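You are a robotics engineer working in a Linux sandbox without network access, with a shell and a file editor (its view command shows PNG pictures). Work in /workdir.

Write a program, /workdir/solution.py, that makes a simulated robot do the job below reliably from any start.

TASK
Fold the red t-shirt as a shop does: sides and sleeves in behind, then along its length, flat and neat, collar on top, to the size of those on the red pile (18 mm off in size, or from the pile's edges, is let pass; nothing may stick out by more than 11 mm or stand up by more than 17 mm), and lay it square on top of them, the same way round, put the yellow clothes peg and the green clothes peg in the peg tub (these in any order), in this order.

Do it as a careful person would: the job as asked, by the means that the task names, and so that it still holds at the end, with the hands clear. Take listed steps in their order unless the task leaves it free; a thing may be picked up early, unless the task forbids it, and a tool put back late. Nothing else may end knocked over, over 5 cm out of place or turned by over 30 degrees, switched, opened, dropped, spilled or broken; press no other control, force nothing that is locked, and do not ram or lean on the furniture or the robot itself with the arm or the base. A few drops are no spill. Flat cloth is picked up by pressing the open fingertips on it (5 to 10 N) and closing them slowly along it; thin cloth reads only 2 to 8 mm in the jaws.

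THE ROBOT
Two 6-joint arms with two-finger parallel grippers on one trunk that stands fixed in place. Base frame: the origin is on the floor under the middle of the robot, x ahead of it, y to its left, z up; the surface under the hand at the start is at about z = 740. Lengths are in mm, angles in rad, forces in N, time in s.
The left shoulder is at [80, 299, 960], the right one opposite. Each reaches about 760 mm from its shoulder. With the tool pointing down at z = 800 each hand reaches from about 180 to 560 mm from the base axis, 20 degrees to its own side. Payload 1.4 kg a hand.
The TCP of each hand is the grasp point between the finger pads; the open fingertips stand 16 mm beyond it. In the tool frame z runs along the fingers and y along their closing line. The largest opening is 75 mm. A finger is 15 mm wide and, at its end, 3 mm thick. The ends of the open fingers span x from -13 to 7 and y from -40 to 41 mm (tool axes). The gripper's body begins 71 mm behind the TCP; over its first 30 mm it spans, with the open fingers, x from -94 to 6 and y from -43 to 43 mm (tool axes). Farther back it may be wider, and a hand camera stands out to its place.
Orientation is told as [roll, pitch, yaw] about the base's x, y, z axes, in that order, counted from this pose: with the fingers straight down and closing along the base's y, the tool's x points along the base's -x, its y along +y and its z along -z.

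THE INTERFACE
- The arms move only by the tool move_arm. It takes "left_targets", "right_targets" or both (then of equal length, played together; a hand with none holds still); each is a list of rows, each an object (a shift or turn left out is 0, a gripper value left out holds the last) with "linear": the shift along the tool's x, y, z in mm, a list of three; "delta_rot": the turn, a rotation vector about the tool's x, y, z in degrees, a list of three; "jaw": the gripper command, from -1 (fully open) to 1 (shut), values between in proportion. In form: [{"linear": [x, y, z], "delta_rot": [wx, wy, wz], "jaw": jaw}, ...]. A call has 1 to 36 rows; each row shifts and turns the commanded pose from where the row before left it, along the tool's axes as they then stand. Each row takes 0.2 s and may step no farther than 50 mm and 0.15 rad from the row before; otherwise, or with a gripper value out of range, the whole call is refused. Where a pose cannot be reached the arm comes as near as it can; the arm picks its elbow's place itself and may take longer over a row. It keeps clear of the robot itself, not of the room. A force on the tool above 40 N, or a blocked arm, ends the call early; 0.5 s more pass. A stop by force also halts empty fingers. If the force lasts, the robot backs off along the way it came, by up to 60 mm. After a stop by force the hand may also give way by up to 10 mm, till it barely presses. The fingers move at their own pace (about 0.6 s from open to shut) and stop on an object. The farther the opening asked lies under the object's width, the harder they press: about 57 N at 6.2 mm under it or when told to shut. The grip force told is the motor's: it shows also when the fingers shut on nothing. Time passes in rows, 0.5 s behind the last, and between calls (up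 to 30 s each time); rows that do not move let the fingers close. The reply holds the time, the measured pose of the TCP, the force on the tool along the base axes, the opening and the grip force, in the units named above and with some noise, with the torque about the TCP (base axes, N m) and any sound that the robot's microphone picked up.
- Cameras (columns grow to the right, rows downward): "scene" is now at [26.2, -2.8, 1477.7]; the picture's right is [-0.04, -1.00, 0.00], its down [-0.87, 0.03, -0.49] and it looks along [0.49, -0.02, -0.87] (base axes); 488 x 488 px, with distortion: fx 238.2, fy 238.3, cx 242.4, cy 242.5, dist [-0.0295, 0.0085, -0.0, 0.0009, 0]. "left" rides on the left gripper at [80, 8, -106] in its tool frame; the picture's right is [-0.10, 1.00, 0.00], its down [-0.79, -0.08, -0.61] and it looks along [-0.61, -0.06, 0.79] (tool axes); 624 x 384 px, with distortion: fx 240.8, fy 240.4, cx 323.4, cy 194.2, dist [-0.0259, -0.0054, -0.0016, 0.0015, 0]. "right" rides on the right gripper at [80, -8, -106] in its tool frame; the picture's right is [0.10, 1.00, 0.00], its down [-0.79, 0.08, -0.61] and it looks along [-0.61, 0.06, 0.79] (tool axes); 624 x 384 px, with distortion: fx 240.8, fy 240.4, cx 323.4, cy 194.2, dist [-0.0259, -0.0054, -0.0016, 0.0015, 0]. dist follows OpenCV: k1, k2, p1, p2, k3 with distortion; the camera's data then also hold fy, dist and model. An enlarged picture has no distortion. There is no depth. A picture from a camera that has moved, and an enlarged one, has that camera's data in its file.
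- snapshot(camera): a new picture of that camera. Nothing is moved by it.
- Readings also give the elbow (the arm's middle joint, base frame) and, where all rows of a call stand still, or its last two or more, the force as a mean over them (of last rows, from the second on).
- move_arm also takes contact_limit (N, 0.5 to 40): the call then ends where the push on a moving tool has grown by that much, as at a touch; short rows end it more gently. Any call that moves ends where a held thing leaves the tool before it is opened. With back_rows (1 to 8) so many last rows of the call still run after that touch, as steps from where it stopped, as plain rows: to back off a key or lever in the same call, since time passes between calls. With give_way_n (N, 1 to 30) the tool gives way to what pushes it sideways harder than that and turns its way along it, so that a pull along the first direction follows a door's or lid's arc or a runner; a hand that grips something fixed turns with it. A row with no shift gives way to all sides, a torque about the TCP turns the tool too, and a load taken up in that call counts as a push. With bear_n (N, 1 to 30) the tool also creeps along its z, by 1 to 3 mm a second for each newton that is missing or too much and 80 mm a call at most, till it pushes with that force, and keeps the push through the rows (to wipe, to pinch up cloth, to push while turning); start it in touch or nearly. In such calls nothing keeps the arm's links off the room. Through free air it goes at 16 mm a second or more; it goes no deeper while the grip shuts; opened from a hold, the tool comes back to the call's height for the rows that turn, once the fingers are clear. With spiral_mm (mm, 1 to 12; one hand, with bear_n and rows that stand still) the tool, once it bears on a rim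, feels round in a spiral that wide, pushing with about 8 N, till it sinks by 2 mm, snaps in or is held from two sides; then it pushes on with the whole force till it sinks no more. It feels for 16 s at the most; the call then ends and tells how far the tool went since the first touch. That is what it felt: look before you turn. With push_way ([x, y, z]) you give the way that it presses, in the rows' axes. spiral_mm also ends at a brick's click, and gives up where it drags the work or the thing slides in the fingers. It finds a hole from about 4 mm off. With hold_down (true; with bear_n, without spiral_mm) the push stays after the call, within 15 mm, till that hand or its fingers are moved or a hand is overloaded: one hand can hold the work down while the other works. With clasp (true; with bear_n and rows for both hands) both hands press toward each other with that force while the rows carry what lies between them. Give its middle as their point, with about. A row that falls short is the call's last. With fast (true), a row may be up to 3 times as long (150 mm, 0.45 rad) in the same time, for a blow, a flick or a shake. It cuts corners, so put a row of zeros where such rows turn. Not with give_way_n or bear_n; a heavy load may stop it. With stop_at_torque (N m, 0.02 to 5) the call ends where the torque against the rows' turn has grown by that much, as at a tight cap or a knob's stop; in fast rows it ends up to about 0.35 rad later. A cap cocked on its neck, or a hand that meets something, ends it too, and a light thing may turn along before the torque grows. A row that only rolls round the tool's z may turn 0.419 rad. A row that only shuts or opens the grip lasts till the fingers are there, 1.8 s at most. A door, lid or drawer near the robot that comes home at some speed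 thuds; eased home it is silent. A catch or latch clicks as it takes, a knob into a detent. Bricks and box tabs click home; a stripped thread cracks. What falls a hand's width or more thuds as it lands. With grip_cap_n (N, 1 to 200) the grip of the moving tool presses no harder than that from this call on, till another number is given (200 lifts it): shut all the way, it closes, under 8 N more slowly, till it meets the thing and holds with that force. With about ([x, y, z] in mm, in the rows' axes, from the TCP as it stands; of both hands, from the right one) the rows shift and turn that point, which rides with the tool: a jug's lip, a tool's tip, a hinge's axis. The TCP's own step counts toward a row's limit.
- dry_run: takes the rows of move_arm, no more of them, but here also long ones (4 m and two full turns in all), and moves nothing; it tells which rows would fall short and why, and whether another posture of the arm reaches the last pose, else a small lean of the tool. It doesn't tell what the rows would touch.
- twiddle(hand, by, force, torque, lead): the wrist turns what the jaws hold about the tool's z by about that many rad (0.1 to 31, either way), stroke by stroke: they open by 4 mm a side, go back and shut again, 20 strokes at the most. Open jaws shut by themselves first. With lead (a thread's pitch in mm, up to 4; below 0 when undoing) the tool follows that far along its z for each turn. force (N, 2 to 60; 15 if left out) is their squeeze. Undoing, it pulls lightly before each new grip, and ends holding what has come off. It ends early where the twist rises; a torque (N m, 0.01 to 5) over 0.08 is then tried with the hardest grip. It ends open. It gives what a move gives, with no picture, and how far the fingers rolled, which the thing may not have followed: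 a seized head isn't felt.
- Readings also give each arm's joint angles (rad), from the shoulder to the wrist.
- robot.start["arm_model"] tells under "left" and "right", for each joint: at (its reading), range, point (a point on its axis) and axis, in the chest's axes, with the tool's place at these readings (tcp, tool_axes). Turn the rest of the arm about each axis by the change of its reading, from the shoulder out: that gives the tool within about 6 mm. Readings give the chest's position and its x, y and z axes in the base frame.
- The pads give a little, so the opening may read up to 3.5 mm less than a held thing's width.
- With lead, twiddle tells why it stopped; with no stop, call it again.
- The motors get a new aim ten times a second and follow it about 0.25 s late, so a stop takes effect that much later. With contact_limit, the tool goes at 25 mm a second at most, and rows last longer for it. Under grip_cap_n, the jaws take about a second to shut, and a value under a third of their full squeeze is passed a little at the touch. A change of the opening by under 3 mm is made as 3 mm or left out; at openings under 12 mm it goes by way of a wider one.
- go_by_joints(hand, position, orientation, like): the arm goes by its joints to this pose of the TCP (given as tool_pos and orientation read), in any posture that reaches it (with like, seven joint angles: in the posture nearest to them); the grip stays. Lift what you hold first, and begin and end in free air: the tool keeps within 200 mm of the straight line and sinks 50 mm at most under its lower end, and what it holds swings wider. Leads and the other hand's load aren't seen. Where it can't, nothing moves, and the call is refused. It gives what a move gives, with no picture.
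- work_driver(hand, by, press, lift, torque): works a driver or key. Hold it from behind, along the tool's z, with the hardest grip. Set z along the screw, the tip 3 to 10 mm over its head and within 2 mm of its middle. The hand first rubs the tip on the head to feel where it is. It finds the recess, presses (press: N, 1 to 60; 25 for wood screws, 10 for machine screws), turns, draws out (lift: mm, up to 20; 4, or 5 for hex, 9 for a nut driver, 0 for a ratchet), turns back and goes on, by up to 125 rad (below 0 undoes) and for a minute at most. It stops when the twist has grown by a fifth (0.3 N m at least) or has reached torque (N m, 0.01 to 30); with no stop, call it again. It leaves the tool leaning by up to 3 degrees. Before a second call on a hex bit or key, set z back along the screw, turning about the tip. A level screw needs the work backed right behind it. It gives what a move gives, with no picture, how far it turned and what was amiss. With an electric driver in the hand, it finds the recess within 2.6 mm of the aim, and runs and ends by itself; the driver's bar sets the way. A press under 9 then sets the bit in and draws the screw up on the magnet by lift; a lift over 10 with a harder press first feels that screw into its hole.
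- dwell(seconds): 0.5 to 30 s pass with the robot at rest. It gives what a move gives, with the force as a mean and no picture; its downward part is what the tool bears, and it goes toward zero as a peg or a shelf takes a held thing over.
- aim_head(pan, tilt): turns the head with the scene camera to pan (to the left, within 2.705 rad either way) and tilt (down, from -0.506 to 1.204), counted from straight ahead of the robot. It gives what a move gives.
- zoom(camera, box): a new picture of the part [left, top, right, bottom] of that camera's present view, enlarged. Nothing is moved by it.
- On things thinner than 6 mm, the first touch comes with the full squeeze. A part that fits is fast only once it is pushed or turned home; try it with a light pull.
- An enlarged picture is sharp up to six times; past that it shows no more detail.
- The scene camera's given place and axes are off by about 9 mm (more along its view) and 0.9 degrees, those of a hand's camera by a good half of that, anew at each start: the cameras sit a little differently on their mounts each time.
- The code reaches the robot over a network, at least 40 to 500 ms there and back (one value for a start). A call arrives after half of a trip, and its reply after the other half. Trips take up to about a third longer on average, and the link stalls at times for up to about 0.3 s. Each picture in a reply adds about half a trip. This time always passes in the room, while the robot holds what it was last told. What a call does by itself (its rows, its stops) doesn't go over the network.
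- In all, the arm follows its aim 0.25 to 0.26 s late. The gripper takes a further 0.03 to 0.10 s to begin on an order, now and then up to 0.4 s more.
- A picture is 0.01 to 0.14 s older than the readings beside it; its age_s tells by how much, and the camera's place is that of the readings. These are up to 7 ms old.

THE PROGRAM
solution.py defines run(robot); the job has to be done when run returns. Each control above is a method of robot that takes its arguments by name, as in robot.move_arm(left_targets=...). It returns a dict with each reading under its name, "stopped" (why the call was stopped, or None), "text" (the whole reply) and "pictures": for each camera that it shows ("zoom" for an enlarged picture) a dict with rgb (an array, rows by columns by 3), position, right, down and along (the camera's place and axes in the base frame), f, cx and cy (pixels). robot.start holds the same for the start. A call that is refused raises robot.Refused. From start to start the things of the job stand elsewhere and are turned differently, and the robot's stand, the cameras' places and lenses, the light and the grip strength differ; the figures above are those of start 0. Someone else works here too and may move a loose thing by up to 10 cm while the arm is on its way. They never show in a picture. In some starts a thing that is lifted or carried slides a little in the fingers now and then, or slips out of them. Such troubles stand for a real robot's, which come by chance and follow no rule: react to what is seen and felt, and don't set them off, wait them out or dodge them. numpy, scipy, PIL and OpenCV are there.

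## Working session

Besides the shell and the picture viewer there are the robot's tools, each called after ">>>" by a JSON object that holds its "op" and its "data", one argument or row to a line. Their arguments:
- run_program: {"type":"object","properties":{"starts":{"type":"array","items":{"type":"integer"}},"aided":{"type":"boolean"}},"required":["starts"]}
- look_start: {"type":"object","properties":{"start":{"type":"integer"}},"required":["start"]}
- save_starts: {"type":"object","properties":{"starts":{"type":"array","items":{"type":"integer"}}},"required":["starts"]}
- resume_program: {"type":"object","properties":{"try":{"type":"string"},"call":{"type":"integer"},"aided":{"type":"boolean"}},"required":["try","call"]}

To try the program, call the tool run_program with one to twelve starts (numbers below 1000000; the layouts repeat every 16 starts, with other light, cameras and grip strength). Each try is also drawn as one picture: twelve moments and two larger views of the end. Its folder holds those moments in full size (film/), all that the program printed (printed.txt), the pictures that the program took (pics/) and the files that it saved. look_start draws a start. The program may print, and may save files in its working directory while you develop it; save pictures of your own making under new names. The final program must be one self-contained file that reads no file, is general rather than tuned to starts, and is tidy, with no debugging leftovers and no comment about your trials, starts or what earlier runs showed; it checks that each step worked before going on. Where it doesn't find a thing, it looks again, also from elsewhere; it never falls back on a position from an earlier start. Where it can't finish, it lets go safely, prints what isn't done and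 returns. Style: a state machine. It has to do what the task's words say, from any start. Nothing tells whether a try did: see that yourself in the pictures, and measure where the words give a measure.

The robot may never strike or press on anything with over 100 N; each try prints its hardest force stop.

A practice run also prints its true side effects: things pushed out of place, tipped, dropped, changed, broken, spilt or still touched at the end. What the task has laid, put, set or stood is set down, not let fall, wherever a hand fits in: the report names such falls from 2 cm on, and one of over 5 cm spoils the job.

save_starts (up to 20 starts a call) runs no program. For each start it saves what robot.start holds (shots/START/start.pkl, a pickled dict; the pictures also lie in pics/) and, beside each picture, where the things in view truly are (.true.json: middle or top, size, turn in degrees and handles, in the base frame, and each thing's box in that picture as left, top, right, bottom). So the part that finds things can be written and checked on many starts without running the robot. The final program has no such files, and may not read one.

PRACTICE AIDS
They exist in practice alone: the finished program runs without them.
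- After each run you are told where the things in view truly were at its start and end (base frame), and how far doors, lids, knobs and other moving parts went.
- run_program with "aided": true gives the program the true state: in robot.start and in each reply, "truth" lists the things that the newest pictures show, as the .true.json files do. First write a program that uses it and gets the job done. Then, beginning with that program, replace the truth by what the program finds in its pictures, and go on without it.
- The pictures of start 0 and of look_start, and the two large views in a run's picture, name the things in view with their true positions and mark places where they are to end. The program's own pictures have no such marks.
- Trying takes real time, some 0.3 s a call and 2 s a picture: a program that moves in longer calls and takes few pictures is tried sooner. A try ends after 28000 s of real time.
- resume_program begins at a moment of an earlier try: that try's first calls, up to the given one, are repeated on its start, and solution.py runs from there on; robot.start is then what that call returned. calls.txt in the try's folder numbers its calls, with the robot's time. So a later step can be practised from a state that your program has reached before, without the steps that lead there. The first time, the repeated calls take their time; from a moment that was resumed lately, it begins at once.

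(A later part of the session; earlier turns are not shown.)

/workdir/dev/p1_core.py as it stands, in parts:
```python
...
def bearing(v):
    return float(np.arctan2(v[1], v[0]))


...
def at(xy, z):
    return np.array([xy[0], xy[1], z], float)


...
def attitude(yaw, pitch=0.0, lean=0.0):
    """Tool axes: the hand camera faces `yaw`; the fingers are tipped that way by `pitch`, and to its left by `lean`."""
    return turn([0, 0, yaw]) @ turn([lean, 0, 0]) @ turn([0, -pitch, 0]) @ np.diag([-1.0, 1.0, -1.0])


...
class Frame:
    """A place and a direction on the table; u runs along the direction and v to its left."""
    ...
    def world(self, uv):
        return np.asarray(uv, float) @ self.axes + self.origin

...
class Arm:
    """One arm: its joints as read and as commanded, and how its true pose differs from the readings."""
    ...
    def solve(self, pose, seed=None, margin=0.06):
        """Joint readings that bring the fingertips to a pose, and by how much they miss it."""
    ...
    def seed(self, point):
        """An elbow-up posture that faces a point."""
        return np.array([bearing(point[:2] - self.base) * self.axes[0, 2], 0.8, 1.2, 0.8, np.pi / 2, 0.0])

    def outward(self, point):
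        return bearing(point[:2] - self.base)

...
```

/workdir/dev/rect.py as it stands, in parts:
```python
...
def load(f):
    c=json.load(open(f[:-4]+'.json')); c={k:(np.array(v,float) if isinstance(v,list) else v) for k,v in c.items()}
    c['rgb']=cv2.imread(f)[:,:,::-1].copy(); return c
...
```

```bash
cd /workdir; cat dev/p1_core.py
```

```text
"""Folds the red t-shirt, lays it on the pile, then puts the two clothes pegs in the tub."""
import cv2
import numpy as np
from scipy.optimize import least_squares
from scipy.spatial import cKDTree
from scipy.spatial.transform import Rotation

# Lengths are in mm, angles in rad, forces in N.
TABLE = 740.0
CLOTH = TABLE + 2.5
SIDES = ("left", "right")
UP = np.array([0.0, 0.0, 1.0])


class Trouble(Exception):
    """A step did not work."""


# ---------------------------------------------------------------- geometry

def unit(v):
    v = np.asarray(v, float)
    return v / np.linalg.norm(v)


def heading(angle):
    return np.array([np.cos(angle), np.sin(angle)])


def bearing(v):
    return float(np.arctan2(v[1], v[0]))


def wrap(angle):
    return (angle + np.pi) % (2 * np.pi) - np.pi


def at(xy, z):
    return np.array([xy[0], xy[1], z], float)


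def skew(a):
    return np.array([[0, -a[2], a[1]], [a[2], 0, -a[0]], [-a[1], a[0], 0]], float)


def turn(vector):
    return cv2.Rodrigues(np.asarray(vector, float))[0]


def turn_vector(matrix):
    return Rotation.from_matrix(matrix).as_rotvec()


def cross(a, b):
    return a[..., [1, 2, 0]] * b[..., [2, 0, 1]] - a[..., [2, 0, 1]] * b[..., [1, 2, 0]]


def attitude(yaw, pitch=0.0, lean=0.0):
    """Tool axes: the hand camera faces `yaw`; the fingers are tipped that way by `pitch`, and to its left by `lean`."""
    return turn([0, 0, yaw]) @ turn([lean, 0, 0]) @ turn([0, -pitch, 0]) @ np.diag([-1.0, 1.0, -1.0])


def blend(a, b, t):
    """The pose at fraction t of the way from pose a to pose b."""
    return a[0] + t * (b[0] - a[0]), a[1] @ turn(t * turn_vector(a[1].T @ b[1]))


def stride(a, b):
    return np.linalg.norm(b[0] - a[0]), np.linalg.norm(turn_vector(a[1].T @ b[1]))


class Frame:
    """A place and a direction on the table; u runs along the direction and v to its left."""

    def __init__(self, origin, angle):
        self.origin, self.angle = np.array(origin[:2], float), float(angle)
        self.axes = np.array([heading(angle), heading(angle + np.pi / 2)])

    def world(self, uv):
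        return np.asarray(uv, float) @ self.axes + self.origin

    def local(self, xy):
        return (np.asarray(xy, float)[..., :2] - self.origin) @ self.axes.T


# ---------------------------------------------------------------- arms

JOINTS = [0, 1, 3, 4, 5, 6]
FRICTION = np.radians([0.22, 1.05, 0.87, 1.7, 1.1, 1.6])
STIFFNESS = np.array([80.0, 80.0, 80.0, 10.0, 10.0, 10.0])
FLEX = np.array([0.06, 0.15, 0.55])
TIP = np.array([0.0, 0.0, 16.0])
OPEN = 75.0


class Arm:
    """One arm: its joints as read and as commanded, and how its true pose differs from the readings."""

    def __init__(self, side, start):
        model = start["arm_model"][side]
        chest = np.array(start["chest position"])
        self.side = side
        self.zero = np.array(model["at"])[JOINTS]
        self.points = np.array(model["point"])[JOINTS] + chest
        self.axes = np.array([unit(model["axis"][j]) for j in JOINTS])
        self.skews = [(skew(a), skew(a) @ skew(a)) for a in self.axes]
        self.limits = np.array(model["range"])[JOINTS]
        self.tcp = np.array(model["tcp"]) + chest
        self.tool = Rotation.from_matrix(np.array(model["tool_axes"]).T).as_matrix()
        self.base = self.points[0, :2]
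        self.offset, self.flex = np.zeros(6), FLEX.copy()
        picture = start["pictures"][side]
        self.eye = self.tool.T @ (picture["position"] - self.tcp)
        self.eye_axes = self.tool.T @ camera_axes(picture)
        self.aim = self.zero.copy()
        self.command = self.chain(self.aim)[:2]
        self.adrift = False
        self.read(start)

    def read(self, reply):
        self.joints = np.array(reply[self.side + "_joint angles"])[JOINTS]
        self.width = reply[self.side + "_width"]
        self.force = np.array(reply[self.side + "_wrist_force"])

    def chain(self, q):
        """TCP, tool axes, joint points and joint axes of the rigid arm."""
        spin, shift = np.eye(3), np.zeros(3)
        points, axes = np.empty((6, 3)), np.empty((6, 3))
        for j, angle in enumerate(q - self.zero):
            points[j], axes[j] = spin @ self.points[j] + shift, spin @ self.axes[j]
            spin = spin @ (np.eye(3) + np.sin(angle) * self.skews[j][0] + (1 - np.cos(angle)) * self.skews[j][1])
            shift = points[j] - spin @ self.points[j]
        return spin @ self.tcp + shift, spin @ self.tool, points, axes

    def weight(self, q):
        """Torque of the arm's own weight about the shoulder, elbow and wrist, in N m."""
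        tcp, tool, points, axes = self.chain(q)
        centres = np.array([(points[1] + points[2]) / 2, (points[2] + points[3]) / 2, points[3], points[4],
                            tcp + tool @ [-35, 0, -100]])
        masses = np.array([1.2, 1.0, 0.45, 0.4, 0.8]) * 9.81e-3
        return np.array([masses[j - 1:] @ cross(centres[j - 1:] - points[j], -UP) @ axes[j] for j in (1, 2, 3)])

    def bend(self, q):
        """True joint angles less the read ones."""
        return self.offset + np.radians(np.r_[0, self.flex * self.weight(q), 0, 0])

    def pose(self, q=None):
        """True pose of the point between the fingertips, at the present joint readings unless others are given."""
        q = self.joints if q is None else q
        tcp, tool = self.chain(q + self.bend(q))[:2]
        return tcp + tool @ TIP, tool

    def goal(self):
        return self.pose(self.aim)

    def solve(self, pose, seed=None, margin=0.06):
        """Joint readings that bring the fingertips to a pose, and by how much they miss it."""
        q = self.aim if seed is None else seed
        goal, bend = pose[0] - pose[1] @ TIP, self.bend(q)
        for step in range(40):
            tcp, tool, points, axes = self.chain(q + bend)
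            error = np.r_[goal - tcp, 100 * turn_vector(pose[1] @ tool.T)]
            if step % 4 == 2:
                bend = self.bend(q)
            elif step > 2 and error @ error < 0.01:
                break
            jacobian = np.hstack([cross(axes, tcp - points), 100 * axes]).T
            change = np.linalg.solve(jacobian.T @ jacobian + 16 * np.eye(6), jacobian.T @ error)
            low, high = self.limits[:, 0] + margin, self.limits[:, 1] - margin
            jacobian[:, ((q <= low) & (change < 0)) | ((q >= high) & (change > 0))] = 0
            change = np.linalg.solve(jacobian.T @ jacobian + 16 * np.eye(6), jacobian.T @ error)
            if step > 3 and np.abs(change).max() < 2e-4:
                break
            q = np.clip(q + change * min(1, 0.3 / max(np.abs(change).max(), 1e-9)), low, high)
        return q, float(np.linalg.norm(error))

    def seed(self, point):
        """An elbow-up posture that faces a point."""
        return np.array([bearing(point[:2] - self.base) * self.axes[0, 2], 0.8, 1.2, 0.8, np.pi / 2, 0.0])

    def outward(self, point):
        return bearing(point[:2] - self.base)

    def give(self, q, force):
        """How far the soft joints must be commanded beyond q for the fingertips to push with a force."""
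        tcp, tool, points, axes = self.chain(q)
        return cross(axes, tcp + tool @ TIP - points) @ force / 1000 / STIFFNESS


class Body:
    """Moves the arms along true poses, making up for the joints' friction."""

    def __init__(self, robot):
        self.robot = robot
        self.arms = {side: Arm(side, robot.start) for side in SIDES}
        self.jaws = {side: OPEN for side in SIDES}

    def take(self, reply):
        for arm in self.arms.values():
            arm.read(reply)
        return reply

    def wait(self, seconds):
        return self.take(self.robot.dwell(seconds=seconds))

    def send(self, tracks, widths=None, **options):
        """Commands joint tracks of equal length as rows, with an opening for each row if given."""
        count = len(next(iter(tracks.values())))
        poses = {s: [self.arms[s].command] + [self.arms[s].chain(q)[:2] for q in tracks[s]] for s in tracks}
        rows, reached = {s: [] for s in tracks}, {s: [] for s in tracks}
        for i in range(count):
            strides = [stride(poses[s][i], poses[s][i + 1]) for s in tracks]
            parts = int(max(max(length / 49, angle / 0.147) for length, angle in strides)) + 1
            for s in tracks:
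                before = poses[s][i]
                for k in range(1, parts + 1):
                    after = blend(poses[s][i], poses[s][i + 1], k / parts)
                    row = {"linear": (before[1].T @ (after[0] - before[0])).tolist(),
                           "delta_rot": np.degrees(turn_vector(before[1].T @ after[1])).tolist()}
                    if widths and s in widths:
                        self.jaws[s] = widths[s][i]
                        row["jaw"] = float(np.clip(1 - 2 * widths[s][i] / OPEN, -1, 1))
                    rows[s].append(row)
                    reached[s].append(after)
                    before = after
        total = len(next(iter(rows.values())))
        for first in range(0, total, 36):
            reply = self.take(self.robot.move_arm(
                **{s + "_targets": rows[s][first:first + 36] for s in tracks}, **options))
            for s in tracks:
                self.arms[s].command = reached[s][min(first + 36, total) - 1]
            if reply["stopped"] or "out of reach" in reply["text"]:
                for s in tracks:
                    arm = self.arms[s]
                    arm.aim, arm.command, arm.adrift = arm.joints, arm.chain(arm.joints)[:2], True
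                raise Trouble(reply["stopped"] or "a hand could not go all the way")
        return reply

    def run(self, tracks, widths=None, settle=True, **options):
        """Runs joint tracks, each joint commanded ahead by its friction for as long as it turns."""
        commands, moved = {}, {}
        for side, track in tracks.items():
            steps = np.diff([self.arms[side].aim] + list(track), axis=0)
            commands[side] = list(track + FRICTION * np.clip(steps / 0.003, -1, 1))
            commands[side] += [commands[side][-1], track[-1]] if settle else [track[-1]]
            moved[side] = np.abs(steps.sum(axis=0)).max() > 0.1
        widths = {s: list(w) + [w[-1]] * 2 for s, w in (widths or {}).items()}
        reply = self.send(commands, widths, **options)
        for side, track in tracks.items():
            arm = self.arms[side]
            arm.aim = track[-1]
            if arm.adrift and moved[side] and settle:
                arm.aim, arm.command, arm.adrift = arm.joints, arm.chain(arm.joints)[:2], False
        return reply

    def follow(self, paths, widths=None, slack=4.0, **options):
        """Takes the fingertips through poses, one a row. Where a pose is out of reach, the attitude gives first."""
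        tracks = {}
        for side, path in paths.items():
            arm, q, tracks[side] = self.arms[side], None, []
            for pose in path:
                q, miss = arm.solve(pose, q)
                if miss > slack:
                    raise Trouble(f"the {side} hand cannot reach {np.round(pose[0])}")
                tracks[side].append(q)
        return self.run(tracks, widths, **options)

    def glide(self, goals, step=25.0, widths=None, **options):
        """Straight lines to poses."""
        starts = {side: self.arms[side].goal() for side in goals}
        strides = [stride(starts[side], goals[side]) for side in goals]
        count = int(max(max(length / step, angle / 0.09) for length, angle in strides)) + 1
        paths = {s: [blend(starts[s], goals[s], (i + 1) / count) for i in range(count)] for s in goals}
        return self.follow(paths, {s: [w] * count for s, w in (widths or {}).items()}, **options)

    def travel(self, goals, widths=None, **options):
        """Goes through free air by the joints, arching where the hand would dip on the way."""
        ends, count = {}, 1
        for side, goal in goals.items():
            arm = self.arms[side]
            ends[side], miss = arm.solve(goal, arm.seed(goal[0]))
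            if miss > 4:
                raise Trouble(f"the {side} hand cannot reach {np.round(goal[0])}")
            length, angle = stride(arm.goal(), goal)
            count = max(count, int(max(length / 38, angle / 0.11, np.abs(ends[side] - arm.aim).max() / 0.12)) + 1)
        tracks = {}
        for side, goal in goals.items():
            arm, tracks[side] = self.arms[side], []
            floor = min(arm.goal()[0][2], goal[0][2])
            for i in range(1, count + 1):
                q = arm.aim + (ends[side] - arm.aim) * i / count
                point, tool = arm.pose(q)
                tracks[side].append(arm.solve((at(point, floor), tool), q)[0] if point[2] < floor - 3 else q)
        return self.run(tracks, {s: [w] * count for s, w in (widths or {}).items()}, **options)

    def grip(self, widths, **options):
        """Sets the openings and leaves the arms as they are."""
        self.jaws.update(widths)
        return self.take(self.robot.move_arm(
            **{s + "_targets": [{"jaw": float(1 - 2 * w / OPEN)}] for s, w in widths.items()}, **options))


# ---------------------------------------------------------------- cameras

def camera_axes(picture):
    return Rotation.from_matrix(np.array([picture["right"], picture["down"], picture["along"]]).T).as_matrix()


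class View:
    """A picture with the true place and axes of its camera."""

    def __init__(self, picture, place, axes):
        self.rgb, self.place, self.axes = picture["rgb"], place, axes
        self.focus = np.array([picture["f"], picture.get("fy", picture["f"])], float)
        self.centre = np.array([picture["cx"], picture["cy"]], float)
        self.lens = np.array(picture.get("dist", np.zeros(5)), float)

    def project(self, points):
        local = (np.asarray(points, float) - self.place) @ self.axes
        depth = np.maximum(local[..., 2], 1e-3)
        x, y = local[..., 0] / depth, local[..., 1] / depth
        k1, k2, p1, p2, k3 = self.lens
        r = np.minimum(x * x + y * y, 3.0)
        gain = 1 + r * (k1 + r * (k2 + r * k3))
        bent = np.stack([x * gain + 2 * p1 * x * y + p2 * (r + 2 * x * x),
                         y * gain + p1 * (r + 2 * y * y) + 2 * p2 * x * y], -1)
        return bent * self.focus + self.centre

    def sights(self, pixels):
        """Lines of sight in the camera's own axes."""
        flat = ((np.asarray(pixels, float).reshape(-1, 2) - self.centre) / self.focus)[:, None]
        flat = cv2.undistortPointsIter(flat, np.eye(3), self.lens, None, None, (3, 20, 1e-7))[:, 0]
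        return np.c_[flat, np.ones(len(flat))]

    def onto(self, pixels, z):
        rays = self.sights(pixels) @ self.axes.T
        return self.place[:2] + rays[:, :2] * ((z - self.place[2]) / np.minimum(rays[:, 2], -1e-3))[:, None]

    def plan(self, frame, us, vs, z):
        """The picture as seen from above on the level z: rows are the u and columns the v of a frame."""
        grid = frame.world(np.stack(np.meshgrid(us, vs, indexing="ij"), -1))
        pixels = self.project(np.dstack([grid, np.full(grid.shape[:2], z)])).astype(np.float32)
        return cv2.remap(self.rgb, pixels[..., 0], pixels[..., 1], cv2.INTER_LINEAR)


def channels(rgb, blur=0.7):
    return cv2.split(cv2.GaussianBlur(rgb.astype(np.float32), (0, 0), blur))


def is_red(rgb):
    r, g, b = channels(rgb)
    return (g < 0.62 * r) & (b < 0.62 * r) & (b > 0.45 * g) & (r > 45)


def red_edges(rgb):
    """Pixels, to a fraction, where red meets something lighter."""
    r, g, _ = channels(rgb)
    level = g - 0.65 * r
    dark = cv2.dilate((r < 70).astype(np.uint8), np.ones((3, 3))) > 0
    found = []
    for down, right in ((1, 0), (0, 1)):
        a, b = level[:level.shape[0] - down, :level.shape[1] - right], level[down:, right:]
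        rows, cols = np.nonzero((a * b < 0) & (np.abs(a - b) > 5) & ~dark[:a.shape[0], :a.shape[1]])
        t = a[rows, cols] / (a[rows, cols] - b[rows, cols])
        found.append(np.c_[cols + t * right, rows + t * down])
    return np.vstack(found)


# ---------------------------------------------------------------- the shirt's pattern and calibration on it

# u runs from the hem to the collar, v from the middle to one side.
HALF_SHIRT = np.array([[0, 182], [295, 182], [281, 220], [379, 281], [388, 274.5], [429, 206], [457, 152],
                       [487, 73], [499, 57], [488, 35]], float)
SHIRT = np.vstack([HALF_SHIRT, [[483.5, 0]], HALF_SHIRT[::-1] * [1, -1]])
PRINT = np.array([[291, -42.5], [291, 42.5], [377, 42.5], [377, -42.5]])
FINGER_ENDS = np.array([[3.2, -38.6, 16.0], [3.2, 38.6, 16.0]])


class Outline:
    """Closed lines on the table, as close points with their normals."""

    def __init__(self, polygons):
        points, normals = [], []
        for polygon in polygons:
            for a, b in zip(polygon, np.roll(polygon, -1, axis=0)):
                count = int(np.linalg.norm(b - a) / 1.5) + 1
                points.append(a + (b - a) * (np.arange(count)[:, None] + 0.5) / count)
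                normals.append(np.tile(unit(b - a)[::-1] * [1, -1], (count, 1)))
        self.points, self.normals = np.vstack(points), np.vstack(normals)
        self.tree = cKDTree(self.points)


def register(view, outline, pivot, spread, scales, start=None):
    """The shift and the turn about a pivot that make a camera see the cloth's edges on an outline.

    Returns them (mm, degrees), the number of edge pixels that fit, and the information matrix.
    """
    pixels = red_edges(view.rgb)
    x = np.zeros(6) if start is None else np.array(start, float)
    if len(pixels) < 30:
        return x, 0, np.zeros((6, 6))
    sights = view.sights(pixels) @ view.axes.T
    prior = np.diag(np.repeat(spread, 3) ** -2.0)
    for scale in scales:
        spin = turn(np.radians(x[3:]))
        place, rays = pivot + spin @ (view.place - pivot) + x[:3], sights @ spin.T
        rays = rays[rays[:, 2] < -0.15]
        spots = place + rays * ((CLOTH - place[2]) / rays[:, 2])[:, None]
        gap, nearest = outline.tree.query(spots[:, :2])
        normals = outline.normals[nearest]
        planes = np.c_[normals, -(normals * rays[:, :2]).sum(axis=1) / rays[:, 2]]
        per_mm = view.focus[0] * rays[:, 2] / (CLOTH - place[2]) / np.linalg.norm(planes, axis=1)
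        errors = ((spots[:, :2] - outline.points[nearest]) * normals).sum(axis=1) * per_mm
        slopes = np.c_[planes, np.radians(cross(spots - pivot - x[:3], planes))] * per_mm[:, None]
        weights = (gap * per_mm < 5 * scale) / (scale ** 2 + errors ** 2) / 12
        information = (slopes.T * weights) @ slopes
        x = x - np.linalg.solve(information + prior, (slopes.T * weights) @ errors + prior @ x)
    return x, int((gap * per_mm < 1.5).sum()), information


COARSE = [25, 20, 16, 12, 10, 8, 6, 5, 4, 3, 2, 2, 1.5, 1, 1, 0.8, 0.8]


def finger_pixels(pictures, expected):
    """Where the two open fingertips show in a hand camera: the tops of what stays dark in all its pictures."""
    light = np.percentile([p["rgb"].max(axis=2) for p in pictures], 75, axis=0).astype(np.float32)
    found = []
    for u, v in np.round(expected).astype(int):
        patch = cv2.resize(light[v - 30:v + 45, u - 30:u + 30], None, fx=4, fy=4, interpolation=cv2.INTER_LINEAR)
        dark = patch < (np.percentile(patch, 4) + np.median(patch[:60])) / 2
        count, labels, stats, _ = cv2.connectedComponentsWithStats(dark.astype(np.uint8))
        if count < 2:
            return expected
        rows, cols = np.nonzero(labels == 1 + np.argmax(stats[1:, cv2.CC_STAT_AREA]))
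        top = rows < rows.min() + 8
        found.append([u - 30 + (cols[top].mean() - 1.5) / 4, v - 30 + (rows.min() - 2) / 4])
    return np.array(found)


class Eyes:
    """The cameras, and the calibration that puts them and the two arms in one frame."""

    def __init__(self, body):
        self.body, self.robot = body, body.robot
        self.shift, self.spin = np.zeros(3), np.eye(3)
        self.whole = None

    def scene_view(self, picture):
        axes = camera_axes(picture)
        return View(picture, picture["position"] + axes @ self.shift, axes @ self.spin)

    def aim(self, pan, tilt):
        self.body.take(self.robot.aim_head(pan=pan, tilt=tilt))
        return self.scene()

    def scene(self):
        self.whole = self.scene_view(self.robot.snapshot(camera="scene")["pictures"]["scene"])
        return self.whole

    def close_up(self, points, margin=30.0):
        """An enlarged scene picture of the part of the table that holds some points."""
        corners = [at(p + np.array(d) * margin, z) for p in np.asarray(points, float)[:, :2]
                   for d in ((1, 1), (1, -1), (-1, 1), (-1, -1)) for z in (TABLE, TABLE + 50)]
        pixels = self.whole.project(corners)
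        size = np.array(self.whole.rgb.shape[1::-1]) - 1
        half = min(max(np.ptp(pixels, axis=0).max() / 2, 42), size.min() / 2)
        middle = np.clip((pixels.min(axis=0) + pixels.max(axis=0)) / 2, half, size - half)
        box = [int(v) for v in np.r_[middle - half, middle + half]]
        return self.scene_view(self.robot.zoom(camera="scene", box=box)["pictures"]["zoom"])

    def hand_picture(self, side):
        return self.robot.snapshot(camera=side)["pictures"][side]

    def hand_view(self, side, picture=None, joints=None):
        arm = self.body.arms[side]
        tip, tool = arm.pose(joints)
        picture = self.hand_picture(side) if picture is None else picture
        return View(picture, tip + tool @ (arm.eye - TIP), tool @ arm.eye_axes)

    def fit_scene(self, view, shirt):
        """Corrects the scene camera so that it sees the flat shirt at a given place."""
        outline = Outline([shirt.world(SHIRT), shirt.world(PRINT)])
        x, fitting, _ = register(view, outline, view.place, (10.0, 1.0), COARSE)
        given = view.axes @ self.spin.T
        self.shift = self.shift + given.T @ x[:3]
        view.place, view.axes = view.place + x[:3], turn(np.radians(x[3:])) @ view.axes
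        self.spin = given.T @ view.axes
        return fitting

    def fit_mount(self, side, pictures):
        """Places a hand camera by where it sees its own open fingertips."""
        arm = self.body.arms[side]
        view = View(pictures[0], arm.eye, arm.eye_axes)
        rays = view.sights(finger_pixels(pictures, view.project(FINGER_ENDS))) @ arm.eye_axes.T
        depths = np.linalg.lstsq(np.c_[-rays[0], rays[1]], FINGER_ENDS[1] - FINGER_ENDS[0], rcond=None)[0]
        eye = FINGER_ENDS.mean(axis=0) - (rays * depths[:, None]).mean(axis=0)
        if np.linalg.norm(eye - arm.eye) < 20:
            arm.eye = eye

    def fit_arms(self, shots, shirt):
        """Fits the joints' errors and the shirt's place to hand pictures of the flat shirt.

        shots holds (side, joint readings, picture). Returns the shirt's place and each picture's misfit in mm.
        """
        arms, seen = self.body.arms, shirt
        mounts = {side: (arm.eye.copy(), arm.eye_axes.copy()) for side, arm in arms.items()}
        spread = np.r_[[1.0, 1.5, 1.5, 2.5, 2.5, 2.5], [0.06, 0.2, 0.5], [0.6] * 3]
        spread = np.r_[spread, spread, 15.0, 15.0, 1.0]
        x, scatter = np.zeros(27), np.diag([1.8] * 3 + [0.3] * 3) ** 2
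        for wide in (True, False, False):
            outline, equations = Outline([shirt.world(SHIRT), shirt.world(PRINT)]), []
            for side, joints, picture in shots:
                arm, view = arms[side], self.hand_view(side, picture, joints)
                tip, tool = arm.pose(joints)
                starts = [np.zeros(6)] + ([np.r_[0, 0, 0, 4 * d] for d in np.vstack([np.eye(3), -np.eye(3)])] * wide)
                fits = [register(view, outline, tip, (15.0, 4.0), COARSE[0 if wide else 4:], s) for s in starts]
                change, fitting, information = max(fits, key=lambda fit: fit[1])
                _, _, points, axes = arm.chain(joints + arm.bend(joints))
                by_joint = np.c_[np.radians(cross(axes, tip - points)), axes].T
                slopes, first = np.zeros((6, 27)), 12 * SIDES.index(side)
                slopes[:, first:first + 12] = np.c_[by_joint, by_joint[:, 1:4] * arm.weight(joints),
                                                    np.vstack([np.zeros((3, 3)), tool])]
                slopes[:2, 24:26] = -np.eye(2)
                slopes[:, 26] = -np.r_[np.radians(cross(UP, tip - at(shirt.origin, 0))), UP]
                noise = np.linalg.inv(information + 1e-4 * np.eye(6)) + scatter * (1 if fitting > 150 else 100)
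                equations.append((np.linalg.inv(np.linalg.cholesky(noise)), slopes, change + slopes @ x))
            trust = np.ones(len(equations))
            for _ in range(8):
                rows = np.vstack([t * w @ s for t, (w, s, _) in zip(trust, equations)] + [np.diag(1 / spread)])
                sides = np.concatenate([t * w @ c for t, (w, _, c) in zip(trust, equations)] + [np.zeros(27)])
                x = np.linalg.lstsq(rows, sides, rcond=None)[0]
                trust = np.array([(1 + np.sum((w @ (s @ x - c)) ** 2) / 12) ** -0.5 for w, s, c in equations])
            for side, values in zip(SIDES, x[:24].reshape(2, 12)):
                arm, spin = arms[side], turn(np.radians(values[9:]))
                arm.offset, arm.flex = np.radians(values[:6]), FLEX + values[6:9]
                arm.eye, arm.eye_axes = TIP + spin @ (mounts[side][0] - TIP), spin @ mounts[side][1]
            shirt = Frame(seen.origin + x[24:26], seen.angle + np.radians(x[26]))
        return shirt, np.array([np.linalg.norm((s @ x - c)[:3]) for _, s, c in equations])


def find_flat_shirt(view):
    """The place of the spread shirt (origin in the middle of the hem, u toward the collar), or None."""
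    cell, reach = 6.0, 60
    xs, ys = np.arange(-100, 1100, cell), np.arange(-1000, 700, cell)
    red = is_red(view.plan(Frame((0, 0), 0), xs, ys, CLOTH)).astype(np.float32)
    best = (0.0, None)
    for angle in np.radians(np.arange(-180, 180, 4)):
        shape = np.zeros((2 * reach + 1,) * 2, np.float32)
        corners = Frame((0, 0), angle).world(SHIRT - [250, 0]) / cell + reach
        cv2.fillPoly(shape, [np.round(corners[:, ::-1]).astype(np.int32)], 1.0)
        weights = 1.5 * shape - 0.5 * cv2.dilate(shape, np.ones((9, 9)))
        _, score, _, (col, row) = cv2.minMaxLoc(cv2.matchTemplate(red, weights, cv2.TM_CCORR))
        middle = np.array([xs[row + reach], ys[col + reach]])
        best = max(best, (score / shape.sum(), Frame(middle - 250 * heading(angle), angle)), key=lambda b: b[0])
    return best[1] if best[0] > 0.7 else None
```

```bash
cd /workdir; cat dev/t_cal.py dev/e1.py dev/lib1.py dev/mont.py dev/rect.py; ls runs/007_start0 runs/007_start0/pics | head -50; cat shots/0/pics/*scene*.true.json | head -c 3000
```

```text
import sys,time; sys.path.insert(0,'dev')
from p1_core import *
import pickle
np.set_printoptions(precision=1,suppress=True,linewidth=220)
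class R: pass
for s in (0,4,6,12,15,2):
    st,L=pickle.load(open(f'runs/007_start{s}/log.pkl','rb'))
    r=R(); r.start=st; b=Body(r); e=Eyes(b); t=time.time()
    sh=find_flat_shirt(e.scene_view([v for k,h,v in L if k=='scene'][0]['pictures']['scene']))
    z=e.scene_view([v for k,h,v in L if k=='zoom'][0]['pictures']['zoom'])
    o0=sh.origin
    shots=[(h,np.array(v[h+'_joint angles'])[JOINTS],v['pictures'][h]) for k,h,v in L if k=='pic']
    use=[x for i,x in enumerate(shots) if i%22<7]
    for h in SIDES:
        e0=b.arms[h].eye.copy(); e.fit_mount(h,[p for hh,q,p in use if hh==h]); print('   mount',h,e0,b.arms[h].eye-e0,end='')
    sh,mis=e.fit_arms(use,sh); n=e.fit_scene(z,sh)
    T=[t for t in st['truth'] if t['name']=='red t-shirt'][0]; C=np.array(T['own_corners'])[:,:2]
    print('\n',s,'first',o0-C[:2].mean(0),'hem err',sh.origin-C[:2].mean(0),'neck err',sh.world([483.5,0])-T['neck'][:2],n,e.shift,'t',round(time.time()-t,1),mis)
    out=Outline([sh.world(SHIRT),sh.world(PRINT)])
    for h in SIDES:
        X=np.array([register(e.hand_view(h,p,q),out,b.arms[h].pose(q)[0],(15.,4.),COARSE[4:])[0] for i,(hh,q,p) in enumerate(shots) if hh==h and i%22>=7])
        print('    ',h,'off',np.degrees(b.arms[h].offset),'test mean',np.median(X,0),'rms',np.sqrt((X**2).mean(0)))
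def run(robot):
    st=robot.start; log=[]; last=[st]
    K={h:Kin(st['arm_model'][h]) for h in ('left','right')}
    Q={h:np.array(st[h+'_joint angles'])[J] for h in K}
    cmd={h:(np.array(st[h+'_tool_pos']),rot(st[h+'_orientation'])) for h in K}
    def go(h,p,R,hold=0):
        p=np.array(p,float); q,e=K[h].ik(p,R,Q[h])
        if e>0.5: print('skip',h,p,e); return False
        p0,Ra=cmd[h]; n=int(max(1,np.ceil(np.linalg.norm(p-p0)/40),np.ceil(Ro.from_matrix(Ra.T@R).magnitude()/0.12)))
        rows=[]; path=[Q[h]]
        for i in range(1,n+1):
            qi=Q[h]+(q-Q[h])*i/n; pi,Ri=K[h].fk(qi); pi=pi if i<n else p; Ri=Ri if i<n else R; path.append(qi)
            d=Ra.T@(pi-p0); w=Ro.from_matrix(Ra.T@Ri).as_rotvec(); k=int(max(1,np.ceil(np.linalg.norm(d)/49),np.ceil(np.linalg.norm(w)/0.148)))
            for j in range(k):
                Rj=Ro.from_rotvec(w*j/k).as_matrix()
                rows.append({'linear':list(map(float,Rj.T@d/k)),'delta_rot':list(map(float,np.degrees(w/k)))})
            p0,Ra=pi,Ri
        r=robot.move_arm(**{h+'_targets':rows+[{}]*hold}); last[0]=r
        bad=[l for l in r['text'].split('\n') if 'reach' in l or 'leant' in l]
        if bad or r['stopped']: print(h,p,bad,r['stopped'])
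        log.append(('move',h,dict(q0=Q[h],q=q,p=p,R=R,r=r,bad=bad,n=len(rows))))
        cmd[h]=(p,R); Q[h]=q
        return True
    sh=[t for t in st['truth'] if t['name']=='red t-shirt'][0]
    C=np.array(sh['own_corners']); hem=(C[0]+C[1])/2; yc=hem[1]; x0=hem[0]
    go('right',[230,-520,930],ori(-0.7)); go('left',[270,200,930],ori(-0.3))
    robot.aim_head(pan=-0.3,tilt=1.0)
    log.append(('scene','',robot.snapshot(camera='scene')))
    log.append(('zoom','',robot.zoom(camera='scene',box=[120,130,340,350])))
    rng=np.random.default_rng(int(abs(yc)))
    for h,by in (('right',-300),('left',300)):
        n=0
        while n<22:
            if h=='right': p=np.array([rng.uniform(270,620),rng.uniform(max(-560,yc-300),min(yc+250,60)),rng.uniform(840,960)])
            else: p=np.array([rng.uniform(270,560),rng.uniform(-260,min(yc+330,170)),rng.uniform(840,960)])
            if n%4==3: p[2]=rng.uniform(1000,1120)
            yaw=np.arctan2(p[1]-by,p[0]-60); R=ori(yaw+rng.uniform(-.7,.7),rng.uniform(-0.1,0.75),rng.uniform(-.5,.5))
            if K[h].ik(p,R,Q[h])[1]>0.5: continue
            c=st['pictures'][h]; Rs=rot(st[h+'_orientation']); M=R@Rs.T; o=p+M@(c['position']-st[h+'_tool_pos'])
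            pts=np.array([[x0+a,yc+b,742] for a,b in((0,182),(0,-182),(295,182),(295,-182),(380,280),(380,-280),(490,0),(330,0),(260,0))])-o
            z=pts@(M@c['along']); u=pts@(M@c['right'])/z; v=pts@(M@c['down'])/z
            if ((z>0)&(abs(u)<1.2)&(v>-0.75)&(v<0.05)).sum()<5: continue
            go(h,p,R); n+=1
            r=robot.dwell(seconds=0.5); log.append(('dwell',h,r))
            s=robot.snapshot(camera=h); log.append(('pic',h,dict(r,pictures=s['pictures'])))
            if n%3==0:
                for k in range(2):
                    e=p-np.array(last[0][h+'_tool_pos']); w=R@rot(last[0][h+'_orientation']).T
                    go(h,cmd[h][0]+e,w@cmd[h][1])
        if h=='right': go('right',[230,-520,930],ori(-0.7))
    pickle.dump((st,log),open('log.pkl','wb'))
import numpy as np, pickle, time
from scipy.spatial.transform import Rotation as Ro
np.set_printoptions(precision=1,suppress=True,linewidth=200)
R0=np.diag([-1.,1,-1])
def rot(rpy): return Ro.from_euler('xyz',rpy).as_matrix()@R0
def ori(yaw,tilt=0,roll=0): return Ro.from_euler('xyz',[0,-tilt,yaw]).as_matrix()@R0@Ro.from_euler('z',roll).as_matrix()
def turn(a,t):
    K=np.array([[0,-a[2],a[1]],[a[2],0,-a[0]],[-a[1],a[0],0]]); return np.eye(3)+np.sin(t)*K+(1-np.cos(t))*K@K
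J=[0,1,3,4,5,6]
class Kin:
    def __init__(s,m):
        s.at=np.array(m['at'])[J]; s.pt=np.array(m['point'])[J]+[0,0,960]; s.ax=np.array(m['axis'])[J]; s.ax/=np.linalg.norm(s.ax,axis=1)[:,None]
        s.tcp=np.array(m['tcp'])+[0,0,960]; s.A=Ro.from_matrix(np.array(m['tool_axes']).T).as_matrix(); s.lim=np.array(m['range'])[J]
    def fk(s,q,full=False):
        R=np.eye(3); p=np.zeros(3); P=[];A=[]
        for i in range(6):
            P.append(R@s.pt[i]+p); A.append(R@s.ax[i]); Q=turn(s.ax[i],q[i]-s.at[i]); p=p+R@(s.pt[i]-Q@s.pt[i]); R=R@Q
        T=R@s.tcp+p
        return (T,R@s.A,np.array(P),np.array(A)) if full else (T,R@s.A)
    def ik(s,p,R,q):
        q=np.array(q,float)
        for i in range(40):
            T,Q,P,A=s.fk(q,True); e=np.r_[p-T,200*Ro.from_matrix(R@Q.T).as_rotvec()]
            if np.linalg.norm(e)<0.05: break
            Jm=np.hstack([np.cross(A,T-P),200*A]).T
            d=np.linalg.solve(Jm.T@Jm+25*np.eye(6),Jm.T@e); d*=min(1,0.3/np.abs(d).max())
            q=np.clip(q+d,s.lim[:,0]+0.03,s.lim[:,1]-0.03)
        return q,np.linalg.norm(e)
import sys,glob,os
from PIL import Image,ImageDraw
def mont(files,out,cols=4,h=400):
    ims=[Image.open(f).convert('RGB') for f in files]
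    ims=[i.resize((int(i.width*h/i.height),h),Image.LANCZOS) for i in ims]
    for i,f in zip(ims,files): ImageDraw.Draw(i).text((3,3),os.path.basename(f)[:-4],fill=(255,255,0))
    rows=[ims[i:i+cols] for i in range(0,len(ims),cols)]
    W=max(sum(i.width for i in r) for r in rows)
    M=Image.new('RGB',(W,h*len(rows)))
    for k,r in enumerate(rows):
        x=0
        for i in r: M.paste(i,(x,k*h)); x+=i.width
    M.save(out)
if __name__=='__main__':
    mont(sys.argv[3:],'/tmp/a.png',int(sys.argv[1]),int(sys.argv[2]))
import numpy as np, json, cv2, sys
def load(f):
    c=json.load(open(f[:-4]+'.json')); c={k:(np.array(v,float) if isinstance(v,list) else v) for k,v in c.items()}
    c['rgb']=cv2.imread(f)[:,:,::-1].copy(); return c
def project(c,P):
    d=np.asarray(P,float)-c['position']; z=d@c['along']; x=d@c['right']/z; y=d@c['down']/z
    if 'dist' in c:
        k1,k2,p1,p2,k3=c['dist']; r=x*x+y*y; g=1+k1*r+k2*r*r+k3*r**3
        x,y=x*g+2*p1*x*y+p2*(r+2*x*x), y*g+p1*(r+2*y*y)+2*p2*x*y
    return np.stack([c['cx']+c['f']*x,c['cy']+c.get('fy',c['f'])*y],-1)
def top(c,x0,x1,y0,y1,z=742,s=1.0,grid=True):
    X,Y=np.meshgrid(np.arange(x1,x0,-s),np.arange(y1,y0,-s),indexing='ij')
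    uv=project(c,np.stack([X,Y,np.full_like(X,z)],-1)).astype(np.float32)
    im=cv2.remap(c['rgb'],uv[...,0],uv[...,1],cv2.INTER_CUBIC)
    if grid:
        for x in range(int(np.ceil(x0/100))*100,int(x1),100):
            r=int((x1-x)/s); im[r:r+1,::4]=(0,0,255); cv2.putText(im,str(x),(2,r),0,0.4,(0,0,255))
        for y in range(int(np.ceil(y0/100))*100,int(y1),100):
            r=int((y1-y)/s); im[::4,r:r+1]=(0,0,255); cv2.putText(im,str(y),(r,12),0,0.4,(0,0,255))
    return im
if __name__=='__main__':
    a=[float(v) for v in sys.argv[2:]]
    cv2.imwrite('/tmp/a.png',top(load(sys.argv[1]),*a)[:,:,::-1])
runs/007_start0:
calls.txt
film
film.png
log.pkl
pics
printed.txt
solution.py

runs/007_start0/pics:
000_left.json
000_left.png
000_right.json
000_right.png
000_scene.json
000_scene.png
005_scene.json
005_scene.png
006_zoom.json
006_zoom.png
010_right.json
010_right.png
013_right.json
013_right.png
017_right.json
017_right.png
023_right.json
023_right.png
027_right.json
027_right.png
030_right.json
030_right.png
036_right.json
036_right.png
040_right.json
040_right.png
043_right.json
043_right.png
049_right.json
049_right.png
053_right.json
053_right.png
056_right.json
056_right.png
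062_right.json
062_right.png
066_right.json
066_right.png
069_right.json
069_right.png
{"time_s": 0.0, "things": [{"name": "red t-shirt", "centre": [457.0, -104.0, 742.0], "corners": [[584.0, -378.0, 742.0], [584.0, 170.0, 742.0], [197.0, 78.0, 742.0], [197.0, -286.0, 743.0]], "top_z": 748.0, "own_corners": [[197.0, 78.0, 742.0], [197.0, -286.0, 743.0], [584.0, -378.0, 742.0], [584.0, 170.0, 742.0]], "lies_open": 1.0, "neck": [681.0, -104.0, 742.0], "box": [191, 208, 332, 313]}, {"name": "yellow clothes peg", "centre": [304.0, 363.0, 748.0], "size": [80.0, 23.0, 16.0], "yaw": 162.0, "tilt": 0, "foot_top_z": [740.0, 756.0], "box": [121, 270, 139, 295]}, {"name": "tub", "top": [435.0, 290.0, 744.0], "size": [123.0, 88.0], "yaw": -90.0}, {"name": "green clothes peg", "centre": [339.0, 225.0, 748.0], "size": [80.0, 23.0, 16.0], "yaw": -67.0, "tilt": 0, "foot_top_z": [740.0, 756.0], "box": [158, 265, 183, 280]}, {"name": "peg tub", "centre": [435.0, 290.0, 760.0], "size": [135.0, 100.0, 40.0], "yaw": -90.0, "tilt": 0, "foot_top_z": [740.0, 780.0], "box": [132, 230, 176, 260]}]}
```

View /workdir/start0/pics/000_scene.png

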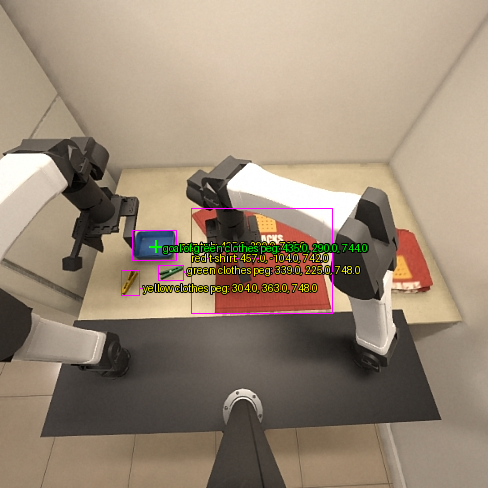

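```bash
cd /workdir; sed -i 's/i%22<7/i%22<N/; s/i%22>=7/i%22>=N/; s/^class R: pass/class R: pass\nN=int(sys.argv[1])/' dev/t_cal.py; python3 dev/t_cal.py 14
```

```text
   mount left [  79.6    8.3 -106.3] [-11.4  -1.   14.1]   mount right [  79.5   -6.5 -105.8] [1.9 0.6 0.8]
 0 first [-7. -2.] hem err [ 2.3 -4.2] neck err [  1.5 -20. ] 1578 [ -3.4  -2.7 -12.8] t 4.8 [ 1.9  1.2  1.7  3.2  4.5  1.3  5.3  3.3  4.4  2.1  6.2  4.5  1.1  2.8  7.  11.3  5.1  2.6  7.5  3.1  2.4  2.1  4.6 13.4  6.3  4.9  3.6  2.4]
     left off [ 1.7 -2.8  0.7 -4.8  0.5  1.2] test mean [-4.9 -1.4 -0.6  0.1 -0.2 -0. ] rms [8.  3.7 4.9 0.6 0.4 0.5]
     right off [-1.6 -0.  -0.8  1.9  0.6 -5.1] test mean [ 0.6 -0.9  1.8  0.1  0.1 -0.1] rms [5.9 5.7 3.7 0.2 0.6 0.7]
   mount left [  79.6    8.1 -106.5] [ 2.4  3.3 -0.6]   mount right [  79.1   -7.2 -106. ] [-1.9  6.7 -1.7]
 4 first [-32.  15.] hem err [-7.  -1.5] neck err [ -7.7 -13.4] 1333 [-14.6  -2.4 -22. ] t 4.5 [14.6  7.5  2.7  0.2  5.1 13.7  4.4  2.2  2.6  8.6  6.   3.   4.  19.1  3.4  4.7  5.1  5.4  1.8  2.6  4.2  3.5  1.3  2.6  2.6  6.2  1.7  6.5]
     left off [ 1.1 -2.8  1.1 -2.2  0.5  1.5] test mean [ 0.6 -0.2 -0.2 -0.2 -0.1  0.1] rms [3.8 3.5 2.  0.3 0.2 0.3]
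     right off [-2.5 -1.  -0.7  1.8 -3.1  2.2] test mean [-2.2 -0.4 -1.3  0.  -0.4 -0.1] rms [4.1 3.8 1.4 0.2 0.6 0.4]
   mount left [  79.5    8.  -106.3] [ 1.6 -0.9  3.6]   mount right [  78.9   -7.5 -105.8] [-3.5  1.6  6.6]
 6 first [-6. 19.] hem err [-2.2 -3.6] neck err [-2.7 -7.2] 1537 [ 4.1 -0.1 11.9] t 4.5 [2.7 4.4 3.6 2.1 2.6 5.6 1.9 6.8 1.3 3.5 3.3 2.7 2.4 2.  0.5 3.3 3.8 2.7 4.9 4.  3.5 5.9 4.3 2.4 4.6 4.6 1.3 0.6]
     left off [-0.5 -0.1 -0.6  1.  -0.5  0.3] test mean [ 0.9  2.2 -0.6  0.2 -0.1 -0.2] rms [2.7 3.3 1.6 0.3 0.4 0.3]
     right off [-0.5 -1.  -0.8  1.2  0.1 -2.1] test mean [ 0.4  0.6 -0.4 -0.2 -0.  -0. ] rms [2.7 1.2 1.6 0.4 0.2 0.3]
   mount left [  79.6    7.3 -106.3] [ 3.7  8.7 -1.6]   mount right [  80.3   -7.9 -105.7] [-5.7 -2.7 -2. ]
 12 first [ 26. -19.] hem err [2.4 3.7] neck err [ 1.9 12.2] 1240 [ -0.1   4.  -10.4] t 4.5 [ 9.   8.3  7.8  2.2 12.3  8.5  9.7  4.3  5.5  6.6  6.4 13.4  3.4  3.8  1.5  3.2  6.1  4.1  2.   5.2  2.3  4.8  1.4  6.4  6.1  3.2  7.9  2.7]
     left off [-1.3 -1.2  0.2  1.7  0.3 -2.5] test mean [ 1.8  1.3 -1.1 -0.1 -0.1  0. ] rms [2.7 4.1 1.8 0.3 0.2 0.2]
     right off [ 0.4 -1.3 -0.2 -1.1 -1.3  0.3] test mean [-2.7 -2.   0.4 -0.3 -0.2  0.3] rms [9.8 6.2 3.1 0.7 1.1 1.3]
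   mount left [  79.4    8.1 -106. ] [-6.6 -1.4 -3.1]   mount right [  79.    -6.9 -105.5] [-6.7  2.3  1.9]
 15 first [-11.5 -10.5] hem err [-9.8 -4.4] neck err [-9.9 -8.1] 1382 [  7.4   3.8 -13. ] t 4.1 [ 5.  19.3  4.2  2.8  2.1  3.3  6.4  3.4  4.2  3.8 10.2  5.2  2.5 13.7  2.2  6.7 13.9  2.2  8.1  2.6  4.3  0.7  4.2  7.6  4.   2.6  3.9  3.6]
     left off [ 0.2 -0.7 -0.3  2.  -0.2  0.8] test mean [-1.8  1.9 -1.8 -0.2 -0.1 -0.2] rms [7.6 3.2 4.8 0.7 0.6 0.7]
     right off [-0.6 -1.2  0.   2.2  0.5 -1.7] test mean [ 2.5 -0.2  0.1  0.4  0.1  0.1] rms [10.8  4.2  9.3  1.   0.6  0.6]
   mount left [  79.9    7.9 -106.4] [-7.9  2.2  8.8]   mount right [  79.7   -6.9 -105.8] [ 2.2  0.4 -3.7]
 2 first [-39.5   1. ] hem err [ 1.7 -5.9] neck err [  1.7 -17.9] 1402 [-5.6 -3.5 -2.3] t 4.8 [ 2.9  1.6  4.7 20.   1.1  1.6  1.2  4.1  1.8  2.   1.3  2.9 20.5  5.6  4.3  1.   2.7  2.4  1.9  2.4  3.8  2.4  8.1 14.   2.7  5.9  4.7  1.3]
     left off [ 0.1 -1.6 -0.1 -2.9 -2.7 -1.7] test mean [ 1.7  0.7 -0.  -0.1  0.1 -0. ] rms [3.8 2.6 1.9 0.4 0.3 0.2]
     right off [-1.8 -0.5 -1.2  0.4 -0.6  0.6] test mean [-1.5 -0.9  0.6 -0.  -0.2  0.1] rms [2.5 4.8 1.4 0.2 0.3 0.3]
```

```bash
cd /workdir; python3 dev/mont.py 3 330 runs/007_start0/pics/0{10,13,17}_right.png $(ls runs/007_start0/pics/*_left.png | sed -n '2,4p')
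```

```text
(no output)
```

View /tmp/a.png

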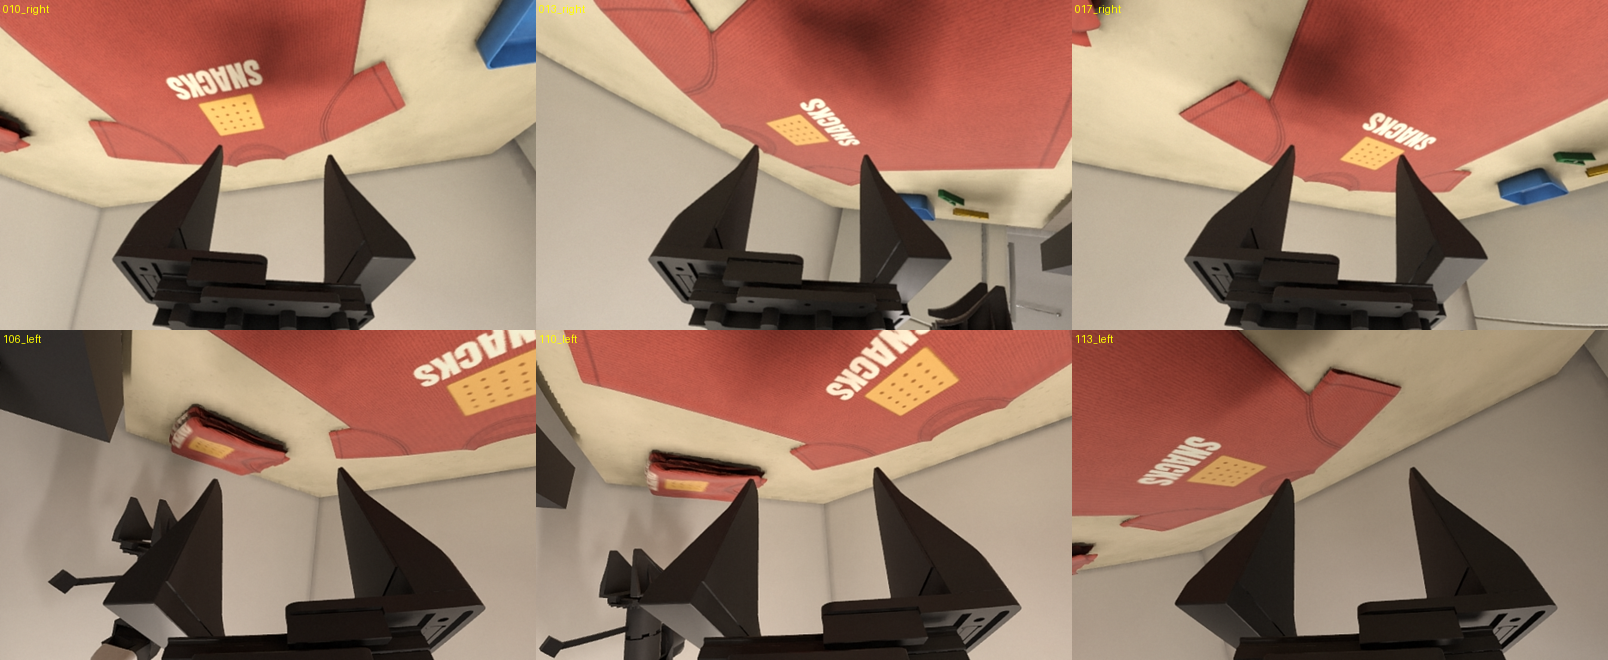

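```bash
cd /workdir; cat > dev/t_reach.py <<'E'
import sys; sys.path.insert(0,'dev')
from p1_core import *
import pickle,json,glob
np.set_printoptions(precision=0,suppress=True,linewidth=220)
for s in range(16):
    st=pickle.load(open(f'shots/{s}/start.pkl','rb'))
    T={}
    for f in glob.glob(f'shots/{s}/pics/*.true.json'):
        for t in json.load(open(f))['things']: T[t['name']]=t
    t=T['red t-shirt']; C=np.array(t['own_corners'])[:,:2]; hem=C[:2].mean(0); F=Frame(hem,bearing(np.array(t['neck'][:2])-hem))
    a=Arm('right',st); best=None
    for u in range(470,300,-5):
        p=at(F.world([u,107]),741); 
        q,m=a.solve((p,attitude(a.outward(p)*0.7,0.72)),a.seed(p))
        if m<1: best=u;break
    print(s,hem,round(np.degrees(F.angle),1),'umax',best,'az',round(np.degrees(a.outward(p))),[ (k[:5],np.array(v['centre'][:2]),v.get('yaw')) for k,v in T.items() if k not in('red t-shirt','tub')])
E
python3 dev/t_reach.py
```

```text
0 [ 197. -104.] 0.0 umax 460 az 27 [('yello', array([304., 363.]), 162.0), ('green', array([339., 225.]), -67.0), ('peg t', array([435., 290.]), -90.0)]
1 [ 188. -188.] 0.8 umax 470 az 21 [('yello', array([345., 145.]), -109.0), ('green', array([238., 128.]), 124.0), ('peg t', array([435., 190.]), -90.0)]
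2 [ 248. -257.] 1.5 umax 465 az 14 [('yello', array([382., 193.]), 110.0), ('green', array([364., -13.]), -179.0), ('peg t', array([485., 140.]), -90.0)]
3 [ 234. -245.] 0.0 umax 470 az 14 [('yello', array([335., 137.]), -81.0), ('green', array([342.,  43.]), -178.0), ('peg t', array([485., 140.]), -90.0)]
4 [ 234. -295.] 0.0 umax 470 az 10 [('yello', array([322., 144.]), -77.0), ('green', array([310.,  54.]), -146.0), ('peg t', array([485.,  90.]), -90.0)]
5 [ 264. -282.] -1.7 umax 455 az 10 [('yello', array([337., 168.]), -113.0), ('green', array([391.,  12.]), 108.0), ('peg t', array([535.,  90.]), -90.0)]
6 [ 184. -245.] 0.0 umax 470 az 15 [('yello', array([217., 217.]), -1.0), ('green', array([281.,  74.]), 4.0), ('peg t', array([435., 140.]), -90.0)]
7 [ 200. -200.] 1.2 umax 470 az 20 [('yello', array([282., 242.]), 173.0), ('green', array([350.,  44.]), -141.0), ('peg t', array([435., 190.]), -90.0)]
8 [234. -95.] 0.0 umax 420 az 28 [('yello', array([362., 314.]), 3.0), ('green', array([265., 125.]), 168.0), ('peg t', array([485., 290.]), -90.0), ('folde', array([ 361., -420.]), -88.0)]
9 [ 194. -100.] 2.5 umax 455 az 29 [('yello', array([219., 344.]), -113.0), ('green', array([264., 244.]), 26.0), ('peg t', array([435., 290.]), -90.0)]
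10 [ 184. -245.] 0.0 umax 470 az 15 [('yello', array([241., 176.]), 33.0), ('green', array([301.,  75.]), -15.0), ('peg t', array([435., 140.]), -90.0)]
11 [ 234. -245.] 0.0 umax 470 az 14 [('yello', array([349., 176.]), -128.0), ('green', array([269.,  12.]), 141.0), ('peg t', array([485., 140.]), -90.0)]
12 [ 284. -195.] 0.0 umax 415 az 18 [('yello', array([299., 234.]), 112.0), ('green', array([440.,  34.]), 178.0), ('peg t', array([486., 226.]), 57.0)]
13 [ 234. -245.] 0.0 umax 470 az 14 [('yello', array([330., 168.]), -107.0), ('green', array([379.,  36.]), -4.0), ('peg t', array([485., 140.]), -90.0)]
14 [192. -98.] -1.1 umax 465 az 27 [('yello', array([323., 427.]), -7.0), ('green', array([373., 141.]), -29.0), ('peg t', array([435., 290.]), -90.0)]
15 [256. -90.] -1.0 umax 395 az 28 [('yello', array([366., 388.]), -112.0), ('green', array([297., 273.]), 60.0), ('peg t', array([485., 290.]), -90.0)]
```

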